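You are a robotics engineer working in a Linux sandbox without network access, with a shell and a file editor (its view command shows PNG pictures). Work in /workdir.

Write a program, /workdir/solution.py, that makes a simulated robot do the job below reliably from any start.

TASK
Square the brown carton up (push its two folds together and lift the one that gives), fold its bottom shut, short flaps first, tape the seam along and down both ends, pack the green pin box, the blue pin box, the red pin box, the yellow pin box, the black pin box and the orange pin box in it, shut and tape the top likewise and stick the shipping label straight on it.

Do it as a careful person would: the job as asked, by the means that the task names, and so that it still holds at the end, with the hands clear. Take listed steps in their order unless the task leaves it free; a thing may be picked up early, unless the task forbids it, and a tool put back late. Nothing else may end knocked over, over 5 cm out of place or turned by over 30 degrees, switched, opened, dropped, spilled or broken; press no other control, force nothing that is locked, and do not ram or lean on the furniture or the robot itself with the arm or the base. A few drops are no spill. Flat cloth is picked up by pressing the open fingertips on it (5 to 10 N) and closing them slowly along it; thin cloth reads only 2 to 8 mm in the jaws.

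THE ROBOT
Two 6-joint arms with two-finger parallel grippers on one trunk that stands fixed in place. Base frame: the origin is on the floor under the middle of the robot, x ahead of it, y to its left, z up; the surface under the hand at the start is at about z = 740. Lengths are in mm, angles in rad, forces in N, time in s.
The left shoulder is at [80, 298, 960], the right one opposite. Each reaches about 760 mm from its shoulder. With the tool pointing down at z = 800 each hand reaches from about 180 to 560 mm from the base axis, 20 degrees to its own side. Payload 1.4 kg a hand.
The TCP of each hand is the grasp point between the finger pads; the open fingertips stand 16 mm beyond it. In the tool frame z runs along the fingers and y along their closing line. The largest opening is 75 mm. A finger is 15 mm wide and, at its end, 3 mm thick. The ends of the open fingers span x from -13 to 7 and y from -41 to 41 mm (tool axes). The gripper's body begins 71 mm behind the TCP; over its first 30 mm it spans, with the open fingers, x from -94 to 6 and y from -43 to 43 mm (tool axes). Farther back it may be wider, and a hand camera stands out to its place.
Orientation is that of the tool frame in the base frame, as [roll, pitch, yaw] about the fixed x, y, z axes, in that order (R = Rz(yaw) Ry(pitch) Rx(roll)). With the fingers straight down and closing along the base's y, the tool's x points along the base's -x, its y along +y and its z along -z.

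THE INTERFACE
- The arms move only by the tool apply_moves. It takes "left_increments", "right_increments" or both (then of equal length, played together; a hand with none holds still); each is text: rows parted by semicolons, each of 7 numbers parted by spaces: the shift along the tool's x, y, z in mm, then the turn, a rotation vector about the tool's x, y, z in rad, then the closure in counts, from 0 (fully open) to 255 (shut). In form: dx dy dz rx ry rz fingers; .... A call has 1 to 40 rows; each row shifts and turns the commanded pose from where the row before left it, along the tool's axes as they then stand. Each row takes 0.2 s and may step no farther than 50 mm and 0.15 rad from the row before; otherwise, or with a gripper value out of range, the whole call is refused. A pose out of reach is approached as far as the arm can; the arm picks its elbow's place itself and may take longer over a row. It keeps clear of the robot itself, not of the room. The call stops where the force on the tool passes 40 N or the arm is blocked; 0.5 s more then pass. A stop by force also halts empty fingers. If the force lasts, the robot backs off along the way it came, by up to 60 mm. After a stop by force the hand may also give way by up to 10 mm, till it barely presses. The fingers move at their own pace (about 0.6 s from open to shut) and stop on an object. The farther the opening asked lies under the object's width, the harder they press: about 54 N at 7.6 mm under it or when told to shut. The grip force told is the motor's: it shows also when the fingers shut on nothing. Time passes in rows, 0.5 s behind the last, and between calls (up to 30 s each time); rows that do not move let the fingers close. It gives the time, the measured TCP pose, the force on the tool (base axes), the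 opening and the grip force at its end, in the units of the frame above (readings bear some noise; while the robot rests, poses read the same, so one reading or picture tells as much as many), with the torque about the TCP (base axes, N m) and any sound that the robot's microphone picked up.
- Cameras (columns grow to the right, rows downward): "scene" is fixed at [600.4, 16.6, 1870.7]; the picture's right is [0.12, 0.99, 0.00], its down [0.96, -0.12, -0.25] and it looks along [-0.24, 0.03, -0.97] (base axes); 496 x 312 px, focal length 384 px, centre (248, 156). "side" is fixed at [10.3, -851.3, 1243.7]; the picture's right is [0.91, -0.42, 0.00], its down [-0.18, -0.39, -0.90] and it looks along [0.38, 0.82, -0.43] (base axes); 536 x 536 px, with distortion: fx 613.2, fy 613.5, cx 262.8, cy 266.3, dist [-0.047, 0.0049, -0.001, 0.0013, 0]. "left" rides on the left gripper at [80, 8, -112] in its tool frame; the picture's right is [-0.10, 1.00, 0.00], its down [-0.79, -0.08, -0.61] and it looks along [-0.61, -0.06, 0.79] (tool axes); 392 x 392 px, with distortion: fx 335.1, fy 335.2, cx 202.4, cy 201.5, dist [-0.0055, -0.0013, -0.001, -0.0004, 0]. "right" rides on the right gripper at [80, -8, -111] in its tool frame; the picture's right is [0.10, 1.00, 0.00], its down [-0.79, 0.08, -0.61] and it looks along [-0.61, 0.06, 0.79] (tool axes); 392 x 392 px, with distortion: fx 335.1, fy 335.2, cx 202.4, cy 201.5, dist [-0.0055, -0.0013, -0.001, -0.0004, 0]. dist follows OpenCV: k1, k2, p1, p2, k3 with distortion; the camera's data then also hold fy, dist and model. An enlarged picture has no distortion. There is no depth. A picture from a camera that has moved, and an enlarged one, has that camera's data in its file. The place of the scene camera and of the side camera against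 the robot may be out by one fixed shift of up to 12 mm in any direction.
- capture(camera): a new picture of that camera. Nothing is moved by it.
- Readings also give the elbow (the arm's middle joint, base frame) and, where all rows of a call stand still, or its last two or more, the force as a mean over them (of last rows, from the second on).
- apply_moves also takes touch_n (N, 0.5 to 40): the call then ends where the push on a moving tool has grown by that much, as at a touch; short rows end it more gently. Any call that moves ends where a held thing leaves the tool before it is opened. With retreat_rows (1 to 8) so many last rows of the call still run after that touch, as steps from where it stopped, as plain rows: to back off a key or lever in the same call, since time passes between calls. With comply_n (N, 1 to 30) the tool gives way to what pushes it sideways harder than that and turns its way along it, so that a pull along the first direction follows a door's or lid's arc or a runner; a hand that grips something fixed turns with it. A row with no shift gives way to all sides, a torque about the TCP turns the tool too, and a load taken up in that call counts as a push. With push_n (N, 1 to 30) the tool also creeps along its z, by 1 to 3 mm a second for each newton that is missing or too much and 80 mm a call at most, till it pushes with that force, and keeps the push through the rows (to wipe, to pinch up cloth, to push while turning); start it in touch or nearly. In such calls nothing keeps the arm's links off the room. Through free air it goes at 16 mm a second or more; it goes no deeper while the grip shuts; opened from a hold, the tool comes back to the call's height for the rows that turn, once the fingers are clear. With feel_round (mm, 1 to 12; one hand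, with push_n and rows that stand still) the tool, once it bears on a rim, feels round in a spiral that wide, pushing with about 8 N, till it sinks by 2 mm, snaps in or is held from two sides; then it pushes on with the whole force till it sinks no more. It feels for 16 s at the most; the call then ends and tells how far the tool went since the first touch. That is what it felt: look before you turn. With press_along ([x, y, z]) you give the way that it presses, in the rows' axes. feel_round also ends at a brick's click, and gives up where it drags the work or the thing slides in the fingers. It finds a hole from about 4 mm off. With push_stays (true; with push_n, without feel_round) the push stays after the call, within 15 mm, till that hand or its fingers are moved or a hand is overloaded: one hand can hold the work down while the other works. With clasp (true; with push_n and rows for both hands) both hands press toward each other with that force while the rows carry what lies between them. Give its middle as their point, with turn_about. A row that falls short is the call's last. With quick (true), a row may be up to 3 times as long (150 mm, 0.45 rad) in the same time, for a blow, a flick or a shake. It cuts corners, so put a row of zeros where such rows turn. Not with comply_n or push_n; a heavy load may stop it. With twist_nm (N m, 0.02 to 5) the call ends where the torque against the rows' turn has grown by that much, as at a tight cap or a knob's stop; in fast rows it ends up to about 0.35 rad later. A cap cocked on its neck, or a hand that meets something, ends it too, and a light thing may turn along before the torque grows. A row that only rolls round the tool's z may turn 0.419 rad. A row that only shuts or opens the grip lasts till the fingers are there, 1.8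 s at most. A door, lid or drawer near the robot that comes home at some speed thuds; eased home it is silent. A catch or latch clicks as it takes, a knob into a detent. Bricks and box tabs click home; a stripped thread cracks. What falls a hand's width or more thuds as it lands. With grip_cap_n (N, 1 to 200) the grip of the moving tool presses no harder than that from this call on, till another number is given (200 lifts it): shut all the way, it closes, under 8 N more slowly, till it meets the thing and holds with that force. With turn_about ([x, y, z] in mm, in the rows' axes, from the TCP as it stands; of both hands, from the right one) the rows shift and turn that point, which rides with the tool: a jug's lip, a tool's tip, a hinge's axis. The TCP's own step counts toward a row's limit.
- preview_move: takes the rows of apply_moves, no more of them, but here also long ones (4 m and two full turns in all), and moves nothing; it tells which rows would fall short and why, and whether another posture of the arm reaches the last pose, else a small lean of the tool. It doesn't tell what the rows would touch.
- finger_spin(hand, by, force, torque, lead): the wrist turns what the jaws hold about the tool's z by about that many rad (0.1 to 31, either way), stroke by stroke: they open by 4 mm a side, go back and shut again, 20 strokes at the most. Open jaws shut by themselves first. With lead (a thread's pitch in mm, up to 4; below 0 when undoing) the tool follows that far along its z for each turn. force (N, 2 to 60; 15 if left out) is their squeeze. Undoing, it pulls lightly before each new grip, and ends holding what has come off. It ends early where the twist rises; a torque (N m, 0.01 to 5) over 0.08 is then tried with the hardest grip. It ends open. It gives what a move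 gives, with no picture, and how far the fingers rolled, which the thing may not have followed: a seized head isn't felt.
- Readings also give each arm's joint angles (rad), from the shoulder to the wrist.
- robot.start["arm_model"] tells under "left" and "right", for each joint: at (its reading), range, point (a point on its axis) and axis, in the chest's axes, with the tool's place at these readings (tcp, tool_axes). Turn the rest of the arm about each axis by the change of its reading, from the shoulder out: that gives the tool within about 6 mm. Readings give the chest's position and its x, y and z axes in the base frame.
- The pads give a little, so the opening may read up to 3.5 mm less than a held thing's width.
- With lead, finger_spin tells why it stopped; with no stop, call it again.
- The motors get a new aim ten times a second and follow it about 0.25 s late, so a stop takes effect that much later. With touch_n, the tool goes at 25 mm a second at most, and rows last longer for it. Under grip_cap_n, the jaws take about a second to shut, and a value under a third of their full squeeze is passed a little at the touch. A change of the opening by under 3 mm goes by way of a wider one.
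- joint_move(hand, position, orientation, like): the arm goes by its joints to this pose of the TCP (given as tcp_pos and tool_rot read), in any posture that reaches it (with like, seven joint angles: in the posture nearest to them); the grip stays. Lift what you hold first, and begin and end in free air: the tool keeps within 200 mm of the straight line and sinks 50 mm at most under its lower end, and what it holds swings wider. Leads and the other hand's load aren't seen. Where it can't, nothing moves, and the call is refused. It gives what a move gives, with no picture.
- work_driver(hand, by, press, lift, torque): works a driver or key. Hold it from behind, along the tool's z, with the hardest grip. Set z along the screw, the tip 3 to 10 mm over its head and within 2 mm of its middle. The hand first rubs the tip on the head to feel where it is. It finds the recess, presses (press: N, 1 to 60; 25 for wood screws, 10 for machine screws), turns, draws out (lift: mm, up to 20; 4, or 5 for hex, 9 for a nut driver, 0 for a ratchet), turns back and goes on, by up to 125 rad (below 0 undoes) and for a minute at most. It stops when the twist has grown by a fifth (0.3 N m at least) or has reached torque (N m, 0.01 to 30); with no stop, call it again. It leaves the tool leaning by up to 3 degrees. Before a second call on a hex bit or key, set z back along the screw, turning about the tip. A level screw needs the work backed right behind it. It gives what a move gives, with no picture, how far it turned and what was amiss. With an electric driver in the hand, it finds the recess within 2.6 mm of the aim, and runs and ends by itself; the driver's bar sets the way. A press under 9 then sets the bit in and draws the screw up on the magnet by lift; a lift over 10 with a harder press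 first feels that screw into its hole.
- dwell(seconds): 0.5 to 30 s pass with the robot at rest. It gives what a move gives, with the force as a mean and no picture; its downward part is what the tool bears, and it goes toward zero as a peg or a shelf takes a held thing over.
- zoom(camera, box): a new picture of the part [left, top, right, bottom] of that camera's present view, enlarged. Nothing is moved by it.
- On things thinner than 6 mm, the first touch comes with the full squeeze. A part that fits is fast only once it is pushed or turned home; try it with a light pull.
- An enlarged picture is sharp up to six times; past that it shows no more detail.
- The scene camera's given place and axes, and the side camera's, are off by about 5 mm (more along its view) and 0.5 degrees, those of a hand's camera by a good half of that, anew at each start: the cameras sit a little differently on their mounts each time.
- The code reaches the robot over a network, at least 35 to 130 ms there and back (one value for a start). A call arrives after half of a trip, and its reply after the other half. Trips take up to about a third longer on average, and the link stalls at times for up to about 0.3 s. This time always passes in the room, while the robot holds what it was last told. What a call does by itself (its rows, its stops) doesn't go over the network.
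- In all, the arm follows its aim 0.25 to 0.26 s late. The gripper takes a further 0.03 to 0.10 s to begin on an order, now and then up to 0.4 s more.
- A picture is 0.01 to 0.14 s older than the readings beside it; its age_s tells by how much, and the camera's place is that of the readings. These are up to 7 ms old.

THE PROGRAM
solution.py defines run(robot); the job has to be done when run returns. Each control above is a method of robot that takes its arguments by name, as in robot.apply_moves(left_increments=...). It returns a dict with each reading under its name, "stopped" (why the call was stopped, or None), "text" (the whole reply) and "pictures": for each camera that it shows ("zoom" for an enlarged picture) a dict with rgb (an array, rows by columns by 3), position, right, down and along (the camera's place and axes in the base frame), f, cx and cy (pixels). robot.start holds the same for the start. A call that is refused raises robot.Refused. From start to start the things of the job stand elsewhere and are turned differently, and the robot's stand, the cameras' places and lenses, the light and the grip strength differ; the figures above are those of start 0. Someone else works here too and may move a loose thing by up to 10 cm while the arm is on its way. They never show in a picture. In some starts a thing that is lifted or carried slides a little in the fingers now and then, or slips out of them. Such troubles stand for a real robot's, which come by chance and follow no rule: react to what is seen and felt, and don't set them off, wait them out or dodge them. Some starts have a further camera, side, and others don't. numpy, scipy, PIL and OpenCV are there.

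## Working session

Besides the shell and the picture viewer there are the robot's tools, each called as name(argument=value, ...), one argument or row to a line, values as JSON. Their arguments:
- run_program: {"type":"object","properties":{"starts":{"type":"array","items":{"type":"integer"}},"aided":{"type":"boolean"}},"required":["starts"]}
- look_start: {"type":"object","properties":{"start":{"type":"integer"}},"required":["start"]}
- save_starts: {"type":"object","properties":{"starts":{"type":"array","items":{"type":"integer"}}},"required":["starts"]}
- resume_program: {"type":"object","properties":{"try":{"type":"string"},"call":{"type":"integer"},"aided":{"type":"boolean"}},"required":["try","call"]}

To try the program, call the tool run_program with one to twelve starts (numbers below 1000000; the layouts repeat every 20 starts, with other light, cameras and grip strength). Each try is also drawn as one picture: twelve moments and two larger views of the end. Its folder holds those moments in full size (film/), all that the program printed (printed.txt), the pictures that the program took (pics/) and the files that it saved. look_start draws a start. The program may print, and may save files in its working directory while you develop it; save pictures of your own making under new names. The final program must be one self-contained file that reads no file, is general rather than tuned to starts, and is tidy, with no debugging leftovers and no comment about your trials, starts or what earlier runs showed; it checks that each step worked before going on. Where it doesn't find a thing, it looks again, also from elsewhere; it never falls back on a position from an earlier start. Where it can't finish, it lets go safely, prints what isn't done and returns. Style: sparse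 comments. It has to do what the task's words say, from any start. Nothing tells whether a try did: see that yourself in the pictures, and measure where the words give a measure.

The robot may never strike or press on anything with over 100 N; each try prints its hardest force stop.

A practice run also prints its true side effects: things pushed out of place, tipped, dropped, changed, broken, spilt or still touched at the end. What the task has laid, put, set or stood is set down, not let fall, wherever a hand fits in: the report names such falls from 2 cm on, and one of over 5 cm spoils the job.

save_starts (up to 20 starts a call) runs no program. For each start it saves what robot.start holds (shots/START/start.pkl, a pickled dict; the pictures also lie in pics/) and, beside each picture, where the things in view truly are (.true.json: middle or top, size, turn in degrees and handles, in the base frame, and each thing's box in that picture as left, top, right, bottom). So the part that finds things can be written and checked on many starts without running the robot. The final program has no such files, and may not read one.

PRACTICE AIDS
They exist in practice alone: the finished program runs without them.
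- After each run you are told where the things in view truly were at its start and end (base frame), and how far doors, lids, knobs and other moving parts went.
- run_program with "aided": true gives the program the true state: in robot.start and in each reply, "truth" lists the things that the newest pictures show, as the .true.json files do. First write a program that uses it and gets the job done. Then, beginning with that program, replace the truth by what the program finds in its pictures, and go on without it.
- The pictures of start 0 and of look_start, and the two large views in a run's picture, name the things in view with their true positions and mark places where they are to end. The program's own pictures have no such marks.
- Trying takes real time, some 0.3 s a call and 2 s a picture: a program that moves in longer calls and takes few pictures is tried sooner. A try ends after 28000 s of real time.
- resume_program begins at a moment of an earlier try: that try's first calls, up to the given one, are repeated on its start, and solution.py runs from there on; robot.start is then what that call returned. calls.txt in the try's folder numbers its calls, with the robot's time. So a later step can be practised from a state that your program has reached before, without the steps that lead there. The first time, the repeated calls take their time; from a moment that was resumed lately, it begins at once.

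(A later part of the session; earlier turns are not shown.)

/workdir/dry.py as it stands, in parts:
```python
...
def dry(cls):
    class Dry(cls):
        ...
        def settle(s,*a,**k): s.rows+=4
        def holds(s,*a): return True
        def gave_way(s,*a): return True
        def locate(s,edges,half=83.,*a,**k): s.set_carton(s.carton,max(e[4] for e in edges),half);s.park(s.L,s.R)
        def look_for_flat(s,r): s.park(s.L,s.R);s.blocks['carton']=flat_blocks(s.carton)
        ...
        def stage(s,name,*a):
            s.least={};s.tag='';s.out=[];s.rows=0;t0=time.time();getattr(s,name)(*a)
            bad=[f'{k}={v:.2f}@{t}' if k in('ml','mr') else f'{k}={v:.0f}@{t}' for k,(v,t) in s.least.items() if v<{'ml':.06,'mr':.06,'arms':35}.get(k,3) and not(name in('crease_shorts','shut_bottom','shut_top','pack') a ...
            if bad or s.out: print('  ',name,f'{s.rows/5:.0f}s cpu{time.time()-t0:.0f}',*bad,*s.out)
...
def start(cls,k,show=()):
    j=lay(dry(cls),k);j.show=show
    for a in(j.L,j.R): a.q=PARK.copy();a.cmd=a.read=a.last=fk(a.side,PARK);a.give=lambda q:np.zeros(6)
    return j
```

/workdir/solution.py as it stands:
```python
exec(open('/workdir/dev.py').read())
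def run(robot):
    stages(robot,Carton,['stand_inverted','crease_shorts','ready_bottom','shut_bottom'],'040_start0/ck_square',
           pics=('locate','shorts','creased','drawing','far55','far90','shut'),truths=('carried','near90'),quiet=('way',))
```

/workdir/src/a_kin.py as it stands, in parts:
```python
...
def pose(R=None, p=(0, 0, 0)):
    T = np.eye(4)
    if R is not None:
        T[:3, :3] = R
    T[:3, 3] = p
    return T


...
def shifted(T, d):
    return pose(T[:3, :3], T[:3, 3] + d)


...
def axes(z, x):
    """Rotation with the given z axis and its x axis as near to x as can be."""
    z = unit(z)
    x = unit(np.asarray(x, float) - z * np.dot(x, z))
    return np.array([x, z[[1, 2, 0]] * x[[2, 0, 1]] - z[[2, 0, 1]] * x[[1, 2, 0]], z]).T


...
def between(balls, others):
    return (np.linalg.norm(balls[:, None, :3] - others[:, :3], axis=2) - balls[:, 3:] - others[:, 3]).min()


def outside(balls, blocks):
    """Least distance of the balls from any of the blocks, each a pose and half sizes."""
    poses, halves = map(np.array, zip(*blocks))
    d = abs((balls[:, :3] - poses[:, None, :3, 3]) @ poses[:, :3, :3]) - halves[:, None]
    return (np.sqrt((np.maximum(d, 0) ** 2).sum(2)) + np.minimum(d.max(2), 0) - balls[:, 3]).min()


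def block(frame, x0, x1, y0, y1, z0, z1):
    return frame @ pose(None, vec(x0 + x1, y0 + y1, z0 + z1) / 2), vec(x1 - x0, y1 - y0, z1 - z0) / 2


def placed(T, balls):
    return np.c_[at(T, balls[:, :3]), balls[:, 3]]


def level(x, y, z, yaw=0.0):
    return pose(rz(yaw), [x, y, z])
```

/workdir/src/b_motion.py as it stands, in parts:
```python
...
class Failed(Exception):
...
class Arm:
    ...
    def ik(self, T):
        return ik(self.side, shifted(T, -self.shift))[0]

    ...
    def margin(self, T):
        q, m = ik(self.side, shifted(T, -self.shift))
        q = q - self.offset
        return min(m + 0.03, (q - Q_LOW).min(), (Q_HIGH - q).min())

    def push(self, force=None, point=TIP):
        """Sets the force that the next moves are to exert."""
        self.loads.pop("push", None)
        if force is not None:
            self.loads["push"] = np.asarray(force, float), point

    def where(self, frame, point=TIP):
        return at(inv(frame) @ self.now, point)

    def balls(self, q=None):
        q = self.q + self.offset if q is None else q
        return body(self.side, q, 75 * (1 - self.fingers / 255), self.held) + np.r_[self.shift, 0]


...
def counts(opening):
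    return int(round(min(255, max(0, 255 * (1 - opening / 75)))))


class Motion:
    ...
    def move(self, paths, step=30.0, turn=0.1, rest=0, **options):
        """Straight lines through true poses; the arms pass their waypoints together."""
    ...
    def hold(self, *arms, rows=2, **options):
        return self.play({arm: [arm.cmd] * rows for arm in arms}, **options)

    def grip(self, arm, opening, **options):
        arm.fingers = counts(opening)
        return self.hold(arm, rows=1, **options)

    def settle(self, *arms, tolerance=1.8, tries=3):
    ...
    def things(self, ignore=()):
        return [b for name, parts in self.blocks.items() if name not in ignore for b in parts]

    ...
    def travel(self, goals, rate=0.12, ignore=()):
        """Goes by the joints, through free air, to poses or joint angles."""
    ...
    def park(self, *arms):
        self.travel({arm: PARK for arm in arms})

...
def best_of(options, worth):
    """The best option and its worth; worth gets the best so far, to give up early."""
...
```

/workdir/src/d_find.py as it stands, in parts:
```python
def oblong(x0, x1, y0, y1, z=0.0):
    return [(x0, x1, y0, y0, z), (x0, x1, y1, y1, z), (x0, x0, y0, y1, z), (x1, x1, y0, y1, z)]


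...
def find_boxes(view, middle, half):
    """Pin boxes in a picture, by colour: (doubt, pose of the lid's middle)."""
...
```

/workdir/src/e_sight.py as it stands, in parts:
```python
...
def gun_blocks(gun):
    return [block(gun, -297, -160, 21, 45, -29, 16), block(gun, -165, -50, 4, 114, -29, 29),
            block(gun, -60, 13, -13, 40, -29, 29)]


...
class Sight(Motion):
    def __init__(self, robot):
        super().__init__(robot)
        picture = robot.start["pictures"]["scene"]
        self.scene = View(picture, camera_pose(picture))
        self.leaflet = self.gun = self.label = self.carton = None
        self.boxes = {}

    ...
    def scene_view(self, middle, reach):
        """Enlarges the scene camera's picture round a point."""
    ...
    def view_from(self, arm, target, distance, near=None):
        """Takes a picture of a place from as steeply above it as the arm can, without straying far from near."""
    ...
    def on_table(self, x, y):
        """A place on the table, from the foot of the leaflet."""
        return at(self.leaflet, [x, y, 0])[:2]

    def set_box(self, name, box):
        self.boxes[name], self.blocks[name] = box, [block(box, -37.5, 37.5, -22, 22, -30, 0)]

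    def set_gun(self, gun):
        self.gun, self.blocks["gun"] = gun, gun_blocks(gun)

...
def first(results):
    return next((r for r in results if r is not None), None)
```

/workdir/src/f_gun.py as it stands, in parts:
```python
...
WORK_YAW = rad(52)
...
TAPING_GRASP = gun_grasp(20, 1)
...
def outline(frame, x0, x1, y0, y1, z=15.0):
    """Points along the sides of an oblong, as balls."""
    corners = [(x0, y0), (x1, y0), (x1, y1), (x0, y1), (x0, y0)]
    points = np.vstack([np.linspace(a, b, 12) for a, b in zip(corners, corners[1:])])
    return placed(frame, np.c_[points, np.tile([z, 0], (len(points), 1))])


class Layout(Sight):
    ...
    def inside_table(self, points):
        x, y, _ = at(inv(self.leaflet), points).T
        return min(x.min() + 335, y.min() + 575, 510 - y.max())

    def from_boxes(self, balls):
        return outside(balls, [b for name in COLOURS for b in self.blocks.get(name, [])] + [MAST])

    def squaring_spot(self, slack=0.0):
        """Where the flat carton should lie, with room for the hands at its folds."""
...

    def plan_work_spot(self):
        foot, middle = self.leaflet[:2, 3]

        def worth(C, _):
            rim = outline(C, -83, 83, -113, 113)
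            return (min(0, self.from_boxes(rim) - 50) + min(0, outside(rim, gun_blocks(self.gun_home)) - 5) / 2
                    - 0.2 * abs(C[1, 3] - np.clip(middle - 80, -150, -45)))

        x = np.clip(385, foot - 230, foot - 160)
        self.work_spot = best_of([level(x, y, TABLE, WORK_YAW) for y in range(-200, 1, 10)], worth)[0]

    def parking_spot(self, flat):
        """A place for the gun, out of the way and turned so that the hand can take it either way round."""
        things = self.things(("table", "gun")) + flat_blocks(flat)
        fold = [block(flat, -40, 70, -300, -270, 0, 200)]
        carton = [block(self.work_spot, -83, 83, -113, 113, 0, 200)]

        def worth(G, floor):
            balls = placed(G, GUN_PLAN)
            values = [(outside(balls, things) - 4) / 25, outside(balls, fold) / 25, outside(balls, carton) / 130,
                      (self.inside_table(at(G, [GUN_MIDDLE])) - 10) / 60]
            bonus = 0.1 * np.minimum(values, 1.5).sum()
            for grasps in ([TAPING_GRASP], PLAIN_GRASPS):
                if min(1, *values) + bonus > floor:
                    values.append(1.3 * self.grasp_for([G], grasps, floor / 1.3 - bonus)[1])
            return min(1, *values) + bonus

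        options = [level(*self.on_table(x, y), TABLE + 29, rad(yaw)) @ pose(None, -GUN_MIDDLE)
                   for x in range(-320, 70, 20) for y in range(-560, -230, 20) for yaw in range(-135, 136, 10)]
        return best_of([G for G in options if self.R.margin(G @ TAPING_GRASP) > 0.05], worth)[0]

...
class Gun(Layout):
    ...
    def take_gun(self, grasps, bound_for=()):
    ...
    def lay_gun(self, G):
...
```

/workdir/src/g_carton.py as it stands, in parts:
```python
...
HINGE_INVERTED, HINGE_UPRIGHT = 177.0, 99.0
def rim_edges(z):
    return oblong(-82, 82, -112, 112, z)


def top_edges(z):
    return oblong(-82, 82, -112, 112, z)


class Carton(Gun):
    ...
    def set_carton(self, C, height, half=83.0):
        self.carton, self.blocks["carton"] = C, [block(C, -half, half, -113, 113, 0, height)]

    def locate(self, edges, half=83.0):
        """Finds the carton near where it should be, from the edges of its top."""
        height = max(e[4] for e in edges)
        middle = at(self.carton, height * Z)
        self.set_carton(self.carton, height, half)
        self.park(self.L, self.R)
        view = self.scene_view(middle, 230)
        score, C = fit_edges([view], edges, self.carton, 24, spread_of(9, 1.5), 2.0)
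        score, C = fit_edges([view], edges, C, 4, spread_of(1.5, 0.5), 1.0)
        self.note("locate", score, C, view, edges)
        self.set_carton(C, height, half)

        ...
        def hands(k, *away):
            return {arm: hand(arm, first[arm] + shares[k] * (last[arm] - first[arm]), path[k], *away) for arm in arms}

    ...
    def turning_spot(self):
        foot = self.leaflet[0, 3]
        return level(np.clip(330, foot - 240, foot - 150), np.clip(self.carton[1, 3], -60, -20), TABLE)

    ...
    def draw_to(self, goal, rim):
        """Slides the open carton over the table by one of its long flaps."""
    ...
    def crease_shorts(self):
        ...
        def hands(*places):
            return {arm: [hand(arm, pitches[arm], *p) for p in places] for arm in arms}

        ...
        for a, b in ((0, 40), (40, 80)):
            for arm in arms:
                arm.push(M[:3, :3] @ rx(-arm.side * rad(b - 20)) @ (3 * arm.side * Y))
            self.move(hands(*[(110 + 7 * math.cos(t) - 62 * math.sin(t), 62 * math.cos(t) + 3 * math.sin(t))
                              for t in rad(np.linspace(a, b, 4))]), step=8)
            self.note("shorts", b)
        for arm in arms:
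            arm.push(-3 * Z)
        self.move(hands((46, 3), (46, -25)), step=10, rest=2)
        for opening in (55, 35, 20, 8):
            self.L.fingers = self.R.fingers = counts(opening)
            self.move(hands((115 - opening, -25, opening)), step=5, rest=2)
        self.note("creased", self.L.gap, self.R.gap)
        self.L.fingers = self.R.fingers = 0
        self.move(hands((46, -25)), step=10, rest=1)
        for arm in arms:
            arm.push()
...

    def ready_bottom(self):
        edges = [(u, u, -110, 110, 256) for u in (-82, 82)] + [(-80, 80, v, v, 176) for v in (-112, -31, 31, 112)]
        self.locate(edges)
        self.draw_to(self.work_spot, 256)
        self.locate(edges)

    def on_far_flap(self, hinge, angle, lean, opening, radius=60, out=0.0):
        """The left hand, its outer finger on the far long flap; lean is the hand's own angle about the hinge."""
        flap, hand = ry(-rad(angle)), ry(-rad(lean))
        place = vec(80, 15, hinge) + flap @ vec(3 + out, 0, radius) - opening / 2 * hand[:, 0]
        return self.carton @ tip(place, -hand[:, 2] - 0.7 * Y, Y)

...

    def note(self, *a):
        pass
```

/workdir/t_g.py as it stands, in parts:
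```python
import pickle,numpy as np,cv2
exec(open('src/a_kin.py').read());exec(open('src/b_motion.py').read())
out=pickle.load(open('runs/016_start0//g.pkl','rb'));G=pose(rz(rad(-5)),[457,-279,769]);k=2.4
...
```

View /workdir/tmp/m.png

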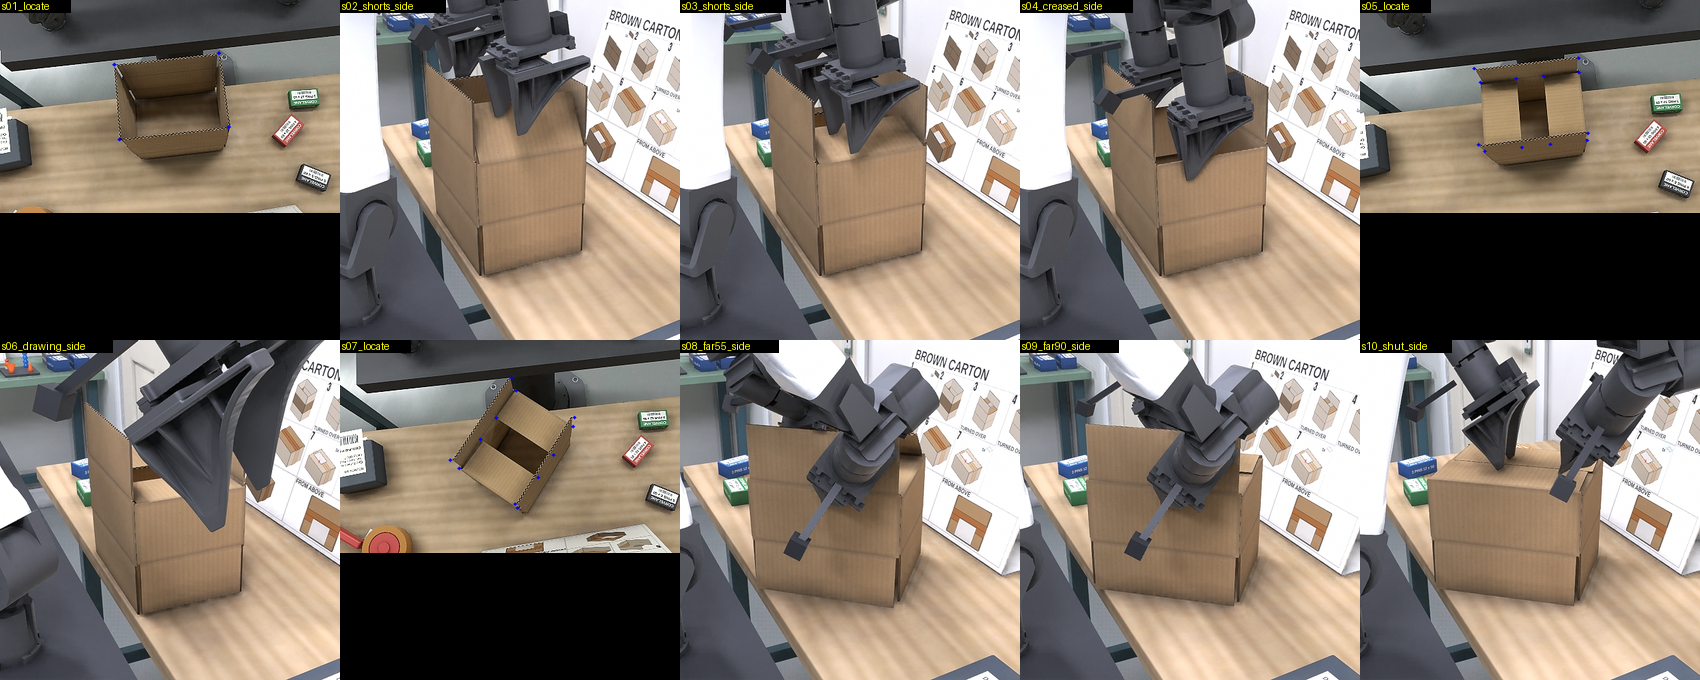

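```bash
cd /workdir
python3 - <<'E'
s=open('src/b_motion.py').read()
s=s.replace('''    def grip(self, arm, opening, **options):
        arm.fingers = counts(opening)
        return self.hold(arm, rows=1, **options)
''','''    def grip(self, arms, opening, **options):
        arms = [arms] if isinstance(arms, Arm) else arms
        for arm in arms:
            arm.fingers = counts(opening)
        return self.hold(*arms, rows=1, **options)
''')
open('src/b_motion.py','w').write(s)
s=open('src/f_gun.py').read()
a=s.index("    def plan_work_spot");b=s.index("    def parking_spot")
s=s[:a]+'''    def plan_work_spot(self):
        """Where the carton is shut, taped and packed: on the table, within the left arm's reach, off the gun's place."""
        foot = self.leaflet[0, 3]

        def worth(C, _):
            rim, reach = outline(C, -83, 83, -113, 113), math.hypot(C[0, 3] - 60, C[1, 3] - 300)
            return (min(0, self.from_boxes(rim) - 60) / 4 + min(0, outside(rim, gun_blocks(self.gun_home)) - 5) / 2
                    + min(0, 484 - reach) + 0.2 * reach - 0.1 * abs(C[0, 3] - 365))

        self.work_spot = best_of([level(foot - back, y, TABLE, WORK_YAW) for back in range(160, 231, 10)
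                                  for y in range(-150, 1, 5)], worth)[0]

'''+s[b:]
open('src/f_gun.py','w').write(s)

s=open('src/g_carton.py').read()
s=s.replace("foot - 240, foot - 150)","foot - 220, foot - 150)")
a=s.index("        self.move(hands((46, 3), (46, -25))");b=s.index("    def ready_bottom")
s=s[:a]+'''        self.move(hands((46, 3), (48, -25), (58, -26)), step=10, rest=2)
        self.grip(arms, 8)
        self.hold(*arms)
        self.note("creased", self.L.gap, self.R.gap)
        self.grip(arms, 75)
        for arm in arms:
            arm.push()
        self.move(hands((48, -25), (46, 30), (145, 45)))

'''+s[b:]
s=s.replace('''    def locate(self, edges, half=83.0):''','''    def locate(self, edges, half=83.0, busy=None):''')
s=s.replace('''        self.park(self.L, self.R)
        view = self.scene_view(middle, 230)''','''        self.park(*(arm for arm in (self.L, self.R) if arm is not busy))
        view = self.scene_view(middle, 230)''')
s=s.replace('''def top_edges(z):
    return oblong(-82, 82, -112, 112, z)''','''def top_edges(z):
    return oblong(-82, 82, -112, 112, z)''')
a=s.index("    def on_far_flap");b=s.index("    def note(")
s=s[:a]+'''    def on_far_flap(self, hinge, angle, lean, opening, radius=60, out=0.0, v=40):
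        """The left hand, its outer finger on the far long flap; lean is the hand's own angle about the hinge."""
        flap, hand = ry(-rad(angle)), ry(-rad(lean))
        place = vec(80, v, hinge) + flap @ vec(3 + out, 0, radius) - opening / 2 * hand[:, 0]
        return self.carton @ tip(place, -hand[:, 2] - np.interp(v, [40, 85], [0.7, 1.1]) * Y, Y)

    def on_near_flap(self, hinge, angle, radius, out=0.0, v=-65):
        place = vec(-80, v, hinge) + ry(rad(angle)) @ vec(-6 - out, 0, radius)
        return self.carton @ tip(place, vec(math.tan(rad(55 - angle / 9)), 0.7, -1), -X)

    def fold_far_flap(self, hinge, v):
        """Bends the far long flap in a pinch, which pushes the carton nowhere."""
        L = self.L
        L.fingers = counts(40)
        self.travel({L: self.on_far_flap(hinge, 0, 0, 3, 105, 0, v)})
        self.settle(L)
        self.move({L: self.on_far_flap(hinge, 0, 0, 3, 60, 0, v)}, step=15)
        self.grip(L, 0)
        self.note("pinch", L.gap)
        L.push(-5 * Z)
        self.move({L: [self.on_far_flap(hinge, a, a, 3, 60, 0, v) for a in (10, 20, 30, 40, 58)]}, turn=0.09, rest=2)
        self.note("far55")

    def shut_bottom(self):
        self.fold_far_flap(HINGE_INVERTED, 40)
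        self.R.fingers = 255
        self.shut_longs(HINGE_INVERTED, 40)

    def shut_top(self):
        """The right fingers hold both short flaps down until the far long flap lies over them."""
        L, R, C = self.L, self.R, self.carton

        def on_short(arm, angle, radius, out=0.0, y=None):
            place = vec(-32 * arm.side, -110 * arm.side, HINGE_UPRIGHT - 4) + rx(-arm.side * rad(angle)) @ vec(
                0, -arm.side * (6 + out), radius)
            if arm is L:
                return C @ tip(place, vec(0, -1.2, -1), Y)
            return C @ tip([place[0], place[1] if y is None else y, place[2] - 3 * (angle >= 90)], vec(0.42, 0, -1), -X)

        def arcs(*angles, out=0.0):
            return {L: [on_short(L, a * 1.1, 58 - a / 12, out) for a in angles], R: [on_short(R, a, 68, out) for a in angles]}

        L.fingers = R.fingers = 255
        self.travel({arm: p[0] for arm, p in arcs(0, out=28).items()})
        self.settle(L, R)
        self.move(arcs(0, out=4), step=12)
        for a, b in ((0, 45), (45, 90)):
            for arm in (L, R):
                arm.push(C[:3, :3] @ rx(-arm.side * rad(b - 20)) @ (3 * arm.side * Y))
            self.move(arcs(*np.linspace(a, b, 4)), step=8)
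        self.note("shorts", L.where(C), R.where(C))
        for opening in (25, 50, 75):
            R.fingers = counts(opening)
            R.push(-3 * Z)
            self.move({R: on_short(R, 90, 68, 0, -42 + 0.56 * opening)}, step=7)
        self.settle(R, tolerance=3, tries=1)
        self.note("across", L.where(C), R.where(C))
        R.push(-6 * Z)
        L.push()
        self.move({L: [on_short(L, 90, 50, 12), shifted(on_short(L, 90, 30, 60), 30 * C[:3, 1])], R: R.aim})
        self.note("held", R.where(C))
        self.fold_far_flap(HINGE_UPRIGHT, 85)
        R.push()
        self.move({R: [shifted(R.aim, C[:3, :3] @ vec(*d)) for d in ((-10, 0, 22), (-22, -50, 70), (-40, -90, 100))]})
        R.fingers = 255
        self.shut_longs(HINGE_UPRIGHT, 85)

    def shut_longs(self, hinge, v):
        """From the far flap held in a pinch; the left hand ends holding both long flaps down."""
        L, R, C = self.L, self.R, self.carton[:3, :3]

        def far(angle, lean, opening, radius=60, out=0.0):
            return self.on_far_flap(hinge, angle, lean, opening, radius, out, v)

        def near(*a):
            return self.on_near_flap(hinge, *a)

        self.travel({R: near(0, -15, 30, v - 40)})
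        self.move({R: near(0, -15, -1, v - 40)}, step=8, rest=2)
        L.fingers = counts(30)
        L.push(C @ vec(-2.5, 0, -7))
        R.push(C @ vec(2.5, 0, 0))
        self.move({L: [far(60, 52, 15), far(63, 40, 30), far(70, 25, 30)], R: R.aim}, turn=0.12, step=10, rest=2)
        L.push(-9 * Z)
        R.push()
        self.move({L: [far(80, 10, 30), far(90, -5, 30)], R: R.aim}, turn=0.12, step=10, rest=1)
        L.fingers = 255
        L.push(-15 * Z)
        self.move({L: [far(90, -10, 15, 56, 3), far(90, -15, 0, 54, 3)], R: R.aim}, turn=0.12, step=10, rest=3)
        self.note("far90", L.where(self.carton))
        self.move({R: [near(0, 20, 12, v - 70), near(0, 66, 12, v - 95)]})
        for a, b, f in ((0, 30, 4), (30, 60, 5), (60, 90, 9)):
            force = ry(rad(b)) @ X * f
            R.push(C @ force)
            L.push(C @ vec(-0.7 * force[0], 0, -15))
            self.move({R: [near(t, 66 - t / 15, 0, v - 100) for t in np.linspace(a, b, 4)], L: L.aim}, step=8, rest=2)
        self.note("near90", L.where(self.carton), R.where(self.carton))
        L.fingers = counts(50)
        self.move({L: [far(90, lean, opening, 54, 3) for lean, opening in ((-14, 25), (-8, 50), (0, 50))]}, step=8, rest=2)
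        R.push()
        self.move({R: shifted(R.aim, C @ vec(-70, -15, 35))})
        self.note("shut", L.where(self.carton))
        self.locate(top_edges(hinge + 3) + [(0, 0, -110, 110, hinge + 3)], busy=L)

'''+s[b:]
open('src/g_carton.py','w').write(s)
E
cat > src/h_tape.py <<'E'


TAIL = 46.0


class Taping(Carton):
    def gun_on(self, top, s, h, lean):
        """The tool with the gun's roller s along the seam and h over the top, the handle leaning forward."""
        lean = rad(lean)
        nose, back = -(Z * math.cos(lean) + Y * math.sin(lean)), Z * math.sin(lean) - Y * math.cos(lean)
        return self.carton @ pose(np.column_stack([nose, back, np.cross(nose, back)]), [0, s, top + h]) @ self.grasp

    def pinning(self, top, poses):
        """Where the left fingertips can press on the far flap while the gun passes these poses."""
        L, R = self.L, self.R
        passing = np.vstack([R.balls(R.ik(T)) for T in poses])

        def hand(option, up=0.0):
            v, inward, along, turn = option
            return self.carton @ tip([62, v, top + up], vec(-inward, -along, -1), rz(rad(turn)) @ Y)

        def worth(option, floor):
            value = min(1.0, min(L.margin(hand(option, up)) for up in (0, 30)) / 0.15)
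            if value > floor:
                value = min(value, (between(L.balls(L.ik(hand(option))), passing) - 15) / 50)
            return min(value, self.ease(L, [hand(option)], ("arm", "carton"), floor)) if value > floor else value

        option, ease = best_of(itertools.product((60, 90, 20, -20), (0.35, 0.7, 0, 1.1), (0.4, 0.8, 0, 1.2, -0.3),
                                                 (0, 45, -45, -90, 90)), worth)
        self.note("clasp", option, ease)
        return hand(option), hand(option, 30)

    def tape(self, top):
        """Up one end wall, along the seam and down the other; the left hand holds the flaps at first."""
        L, R, C = self.L, self.R, self.carton
        self.take_gun([TAPING_GRASP])
        roller = inv(self.grasp)[:3, 3]

        def roll(s, h, lean, along, up, **options):
            R.push(C[:3, :3] @ vec(0, along, up), roller)
            self.move({R: self.gun_on(top, s, h, lean)}, **{"step": 6, **options})
            place = R.where(C, roller) - top * Z
            self.note("roll", s, h, place, self.heard[-30:])
            self.heard = ""
            return place

        self.travel({R: self.gun_on(top, -170, -TAIL + 15, 12)})
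        self.move({R: self.gun_on(top, -150, -TAIL, 12)})
        self.settle(R)
        roll(-126, -TAIL, 12, 0, 0)
        wall = roll(-125, -TAIL, 12, 4, 0, rest=4)[1]
        self.note("wall")
        for h in (-22, -8, -1, 5, 11, 17, 23, 29):
            s = roll(-125, h, 12, np.interp(h, [-22, 0], [4, 2.5]), 1.5)[1]
            if s > wall + 9:
                break
        self.note("corner")
        roll(s - wall - 121, 6, 14, 1.5, -5)
        roll(-45, 5, 18, 1, -6)
        self.note("laid")
        ends = [(0, 5, 26), (45, 5, 36), (90, 5, 46), (125, 5, 46), (125, -TAIL, 42), (150, -TAIL, 25)]
        pin, over = self.pinning(top, [self.gun_on(top, *e) for e in ends])
        L.push()
        self.move({L: shifted(L.aim, 25 * Z)}, step=12)
        L.fingers = 255
        self.travel({L: over})
        self.move({L: pin}, step=10)
        L.push(-13 * Z)
        self.move({L: pin}, rest=2)
        self.note("pinned")
        for e in ends[:3]:
            roll(*e, 0.7, -5, step=8)
        for s, along, up in ((104, 0.5, -4), (112, 0.3, -3), (119, 0, -2), (125, 0, -2), (131, 0, -2), (137, 0, -2), (143, 0, -2)):
            if roll(s, 5, 46, along, up)[2] < -4:
                break
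        self.note("edge")
        roll(125, -14, 46, -1.5, -2)
        roll(125, -TAIL - 3, 44, -3.5, -2, rest=2)
        self.note("down")
        for lean in (36, 29, 22):
            roll(125, -TAIL - 3, lean, -3.5, -1, turn=0.05, rest=2)
        self.note("cut")
        for s in (150, 190, 230):
            roll(s, -TAIL, 25, 0, 0, step=12)
        self.note("away")
        R.push()
        L.push()
        self.move({R: self.gun_on(top, 190, 30, 25)})
        self.move({L: over})
        self.park(L)
        self.lay_gun(self.gun_spot)
E
cat > src/i_pack.py <<'E'


BOX_WIDTH, BOX_WEIGHT = 43.0, 1.0
BOX_BALLS = np.array([[-18, 0, -15, 24], [18, 0, -15, 24]], float)
# Places in the carton: across, along, the lid's height; then the hand's lean and the box's middle from the fingers.
FAR, NEAR, UPPER = (-64, 37, 25, -22), (20, 36, 5, 24), (-48, 67, 20, -12)
SLOTS = [(u, *slot) for slot in (FAR, NEAR, UPPER) for u in (30, -30)]


def box_grasp(lean, offset, sideways=0.0):
    """The tool in the frame of a box's lid; the camera is toward that frame's x."""
    return tip([-offset, 0, -19], rx(rad(sideways)) @ ry(rad(lean)) @ -Z, X)


class Packing(Taping):
    def look_for_box(self, name):
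        """From the scene camera, then with the left hand from above; updates every box that is seen."""
        middle = self.boxes[name][:3, 3] if name in self.boxes else vec(*self.on_table(-130, 330), TABLE + 30)
        self.park(self.L)
        for attempt in range(4):
            view = self.view_from(self.L, middle, 200 + 70 * attempt) if attempt else self.scene_view(middle, 200)
            found = find_boxes(view, middle, (150 + 40 * attempt,) * 2)
            for other, (_, box) in found.items():
                if other not in self.packed:
                    self.set_box(other, box)
            if name in found:
                return
        raise Failed(f"the {name} pin box was not found")

    def pick_ease(self, name, box, H, floor=-math.inf):
        T = box @ H
        return self.ease(self.L, [T, shifted(T, 45 * Z)], ("arm", "table", name), floor)

    def pick_for(self, name, box, grasps):
        """The best of these grasps, and the box's frame turned to suit it."""
        self.L.fingers = counts(58)
        return best_of(itertools.product((box, box @ level(0, 0, 0, math.pi)), grasps),
                       lambda o, floor: self.pick_ease(name, *o, floor))

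    def take_box(self, name, box, H):
        L, T = self.L, box @ H
        L.fingers = counts(60)
        self.travel({L: shifted(T, 45 * Z)})
        self.settle(L)
        if not self.move({L: T}, step=15):
            self.settle(L, tries=1)
            self.grip(L, 0)
        self.note("gripped", name, L.gap)
        if not self.holds(L, BOX_WIDTH):
            self.grip(L, 60)
            self.move({L: shifted(T, 45 * Z)})
            return False
        del self.blocks[name]
        L.held, L.loads["weight"] = placed(inv(H), BOX_BALLS), (BOX_WEIGHT * Z, inv(H)[:3, 3])
        self.move({L: shifted(T, 55 * Z)}, step=20)
        return True

    def let_go_box(self, T):
        L = self.L
        self.move({L: shifted(T, 9 * Z)}, step=15)
        self.settle(L, tries=2)
        self.move({L: T}, step=5)
        L.loads, L.held = {}, None
        self.move({L: T}, rest=1)
        self.grip(L, 51)

    def restage(self, name, grasps):
        """Moves a box to a free place on the table where one of these grasps can take it."""
        leans = [box_grasp(lean, 0, sideways) for sideways in (0, 12, -12, 22, -22) for lean in (15, 0, 30, 45)]
        (box, H), ease = self.pick_for(name, self.boxes[name], leans)
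        others = self.things(("table", name)) + [block(self.work_spot, -130, 130, -160, 160, 0, 200)]

        def worth(place, floor):
            value = min(1.0, (outside(placed(place, BOX_BALLS), others) - 10) / 25,
                        self.inside_table(place[None, :3, 3]) / 50)
            for G in (H, grasps[0]):
                if value > floor:
                    value = min(value, self.pick_ease(name, place, G, floor))
            return value

        spots = [self.on_table(x, y) for y in range(480, 200, -35) for x in range(-290, 60, 35)]
        place, room = best_of([level(x, y, TABLE + 30, math.atan2(300 - y, 60 - x) + rad(turn))
                               for turn in (0, 40, -40, 80, -80) for x, y in spots], worth)
        self.note("clasp", "restage", name, ease, room)
        if self.take_box(name, box, H):
            self.travel({self.L: shifted(place @ H, 55 * Z)})
            self.let_go_box(place @ H)
            self.move({self.L: shifted(place @ H, 50 * Z)})
            self.set_box(name, place)

    def clear_work_spot(self):
        for name in list(self.boxes):
            zones = [block(self.work_spot, -83, 83, -113, 113, 0, 200), block(self.turning_spot(), -90, 90, -140, 140, 0, 200)]
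            if outside(placed(self.boxes[name], BOX_BALLS), zones) < 25:
                self.look_for_box(name)
                self.restage(name, [box_grasp(*NEAR[2:])])

    def put_in(self, slot):
        """Lowers the box in the hand into the carton, leaning so that hand and camera pass the rim."""
        L, (u, v, z, lean, offset) = self.L, slot

        def hand(lean, v, z, u=u):
            return self.carton @ pose(ry(-u / 600), [u, v, z]) @ box_path(lean, offset)

        def box_path(lean, offset):
            return level(0, 0, 0, math.pi / 2) @ pose(axes(ry(rad(lean)) @ -Z, X), box_grasp(lean, offset)[:3, 3])

        middle = min(v, -22 + offset)
        way = [hand(32, middle / 2, 232, u / 2), hand(30, middle, 165, 0.7 * u), hand((lean + 25) / 2, (middle + v) / 2, 118, 0.8 * u),
               hand(lean, v, z + 36)]
        self.travel({L: way[0]})
        self.settle(L, tolerance=3, tries=1)
        self.move({L: way[1:]}, step=20)
        self.let_go_box(hand(lean, v, z))
        self.note("put", L.where(self.carton), L.force)
        self.move({L: way[::-1]}, step=25)

    def pack(self):
        self.draw_to(self.work_spot, 179)
        self.locate(rim_edges(179))
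        free = list(SLOTS)
        for name in COLOURS:
            for _ in range(6):
                self.look_for_box(name)
                slots = [s for s in free if s[2] < 50] or free
                grasps = [box_grasp(*s[3:]) for s in slots]
                (box, H), ease = self.pick_for(name, self.boxes[name], grasps)
                if ease < 0.15:
                    self.restage(name, grasps)
                elif self.take_box(name, box, H):
                    slot = next(s for s, G in zip(slots, grasps) if G is H)
                    self.put_in(slot)
                    free.remove(slot)
                    self.packed.append(name)
                    break
            else:
                raise Failed(f"the {name} pin box could not be packed")
        self.locate(rim_edges(179))
E
sed -i 's/        self.boxes = {}$/        self.boxes, self.packed = {}, []/' src/e_sight.py
python3 - <<'E'
s=open('/workdir/dry.py').read()
s=s.replace("def locate(s,edges,half=83.,*a,**k): s.set_carton(s.carton,max(e[4] for e in edges),half);s.park(s.L,s.R)","def locate(s,edges,half=83.,busy=None,**k): s.set_carton(s.carton,max(e[4] for e in edges),half);s.park(*[a for a in(s.L,s.R) if a is not busy])\n        def look_for_box(s,n):\n            s.park(s.L)\n            if n not in s.boxes: s.set_box(n,level(*s.on_table(-60,480),770))")
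s=s.replace("j.show=show","j.show=show;j.packed=[]").replace("'shut_top','pack')","'shut_top','pack','tape')")
open('/workdir/dry.py','w').write(s)
E
cat > t_d.py <<'E'
exec(open('dry.py').read())
for k in map(int,sys.argv[2:]):
    j=start(Packing,k,('clasp',));j.gun_home=j.gun;j.plan_work_spot();print(k,j.leaflet[:2,3],j.work_spot[:2,3])
    j.gun_spot=j.parking_spot(j.squaring_spot(6));j.set_gun(j.gun_spot);j.carton=j.squaring_spot();j.stage('clear_work_spot')
    if 'b' in sys.argv[1]: j.set_carton(j.work_spot,256);j.stage('shut_bottom');j.stage('tape',180)
    if 'p' in sys.argv[1]: j.set_carton(j.turning_spot(),179);j.stage('pack')
    if 't' in sys.argv[1]: j.set_carton(j.work_spot,179);j.stage('shut_top');j.stage('tape',102)
E
time python3 t_d.py bpt 0 6 17
```

```text
0 [588.7  40.3] [358.7 -80. ]
   tape 94s cpu1 arms=13@roll/15,30 r:mast=-30@roll clasp((90,1.1,0,90),(0.40))
   pack 209s cpu1 clasp((81.5,0,35),1.0) clasp('restage','orange',1.0,1.0)
   shut_top 54s cpu0 arms=25@shorts/15,15
   tape 94s cpu1 arms=31@roll/21,30 r:plat=-2@roll r:mast=-30@roll clasp((90,1.1,0,90),(0.40))
6 [ 487.4 -137.2] [ 327.4 -100. ]
   tape 91s cpu1 arms=14@clasp/15,32 r:plat=-6@roll r:mast=-64@roll clasp((90,1.1,0,90),(0.40))
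   pack 195s cpu1 clasp((81.5,0,35),1.0)
   shut_top 54s cpu0 arms=18@shorts/15,15 l:plat=-10@far55 r:plat=-14@far55
   tape 91s cpu1 arms=31@roll/21,30 r:leaflet=1@ r:plat=-26@roll r:mast=-60@roll l:plat=-9@clasp clasp((90,1.1,0,90),(0.40))
17 [651.6 -32.2] [421.6 -20. ]
   tape 94s cpu1 arms=13@roll/15,30 clasp((-20,1.1,0.8,45),(0.28))
   pack 208s cpu1 clasp((81.5,0,50),1.0) clasp('restage','black',1.0,1.0)
   shut_top 56s cpu0 arms=18@shorts/15,15
   tape 94s cpu1 arms=31@roll/21,30 clasp((90,1.1,0,90),(0.40))
real	0m20.907s
user	0m20.779s
sys	0m0.188s
```

```bash
cd /workdir && ls && wc -l src/*.py dev.py dry.py t_d.py
```

```text
dev.py
dev0.py
dry.py
mont.py
old
pics
runs
shots
show.sh
solution.py
src
start0
t_ba.py
t_ba2.py
t_cal.py
t_cam.py
t_d.py
t_find.py
t_fit.py
t_g.py
t_kin.py
t_lay.py
t_lay2.py
t_lay20.py
t_p.py
t_pin.py
t_reach.py
t_reach2.py
t_reach3.py
t_reach4.py
t_sv.py
t_views.py
t_x.py
tmp
  179 src/a_kin.py
  314 src/b_motion.py
  182 src/c_vision.py
  182 src/d_find.py
  128 src/e_sight.py
  137 src/f_gun.py
  421 src/g_carton.py
   91 src/h_tape.py
  138 src/i_pack.py
  129 dev.py
   44 dry.py
    7 t_d.py
 1952 total
```

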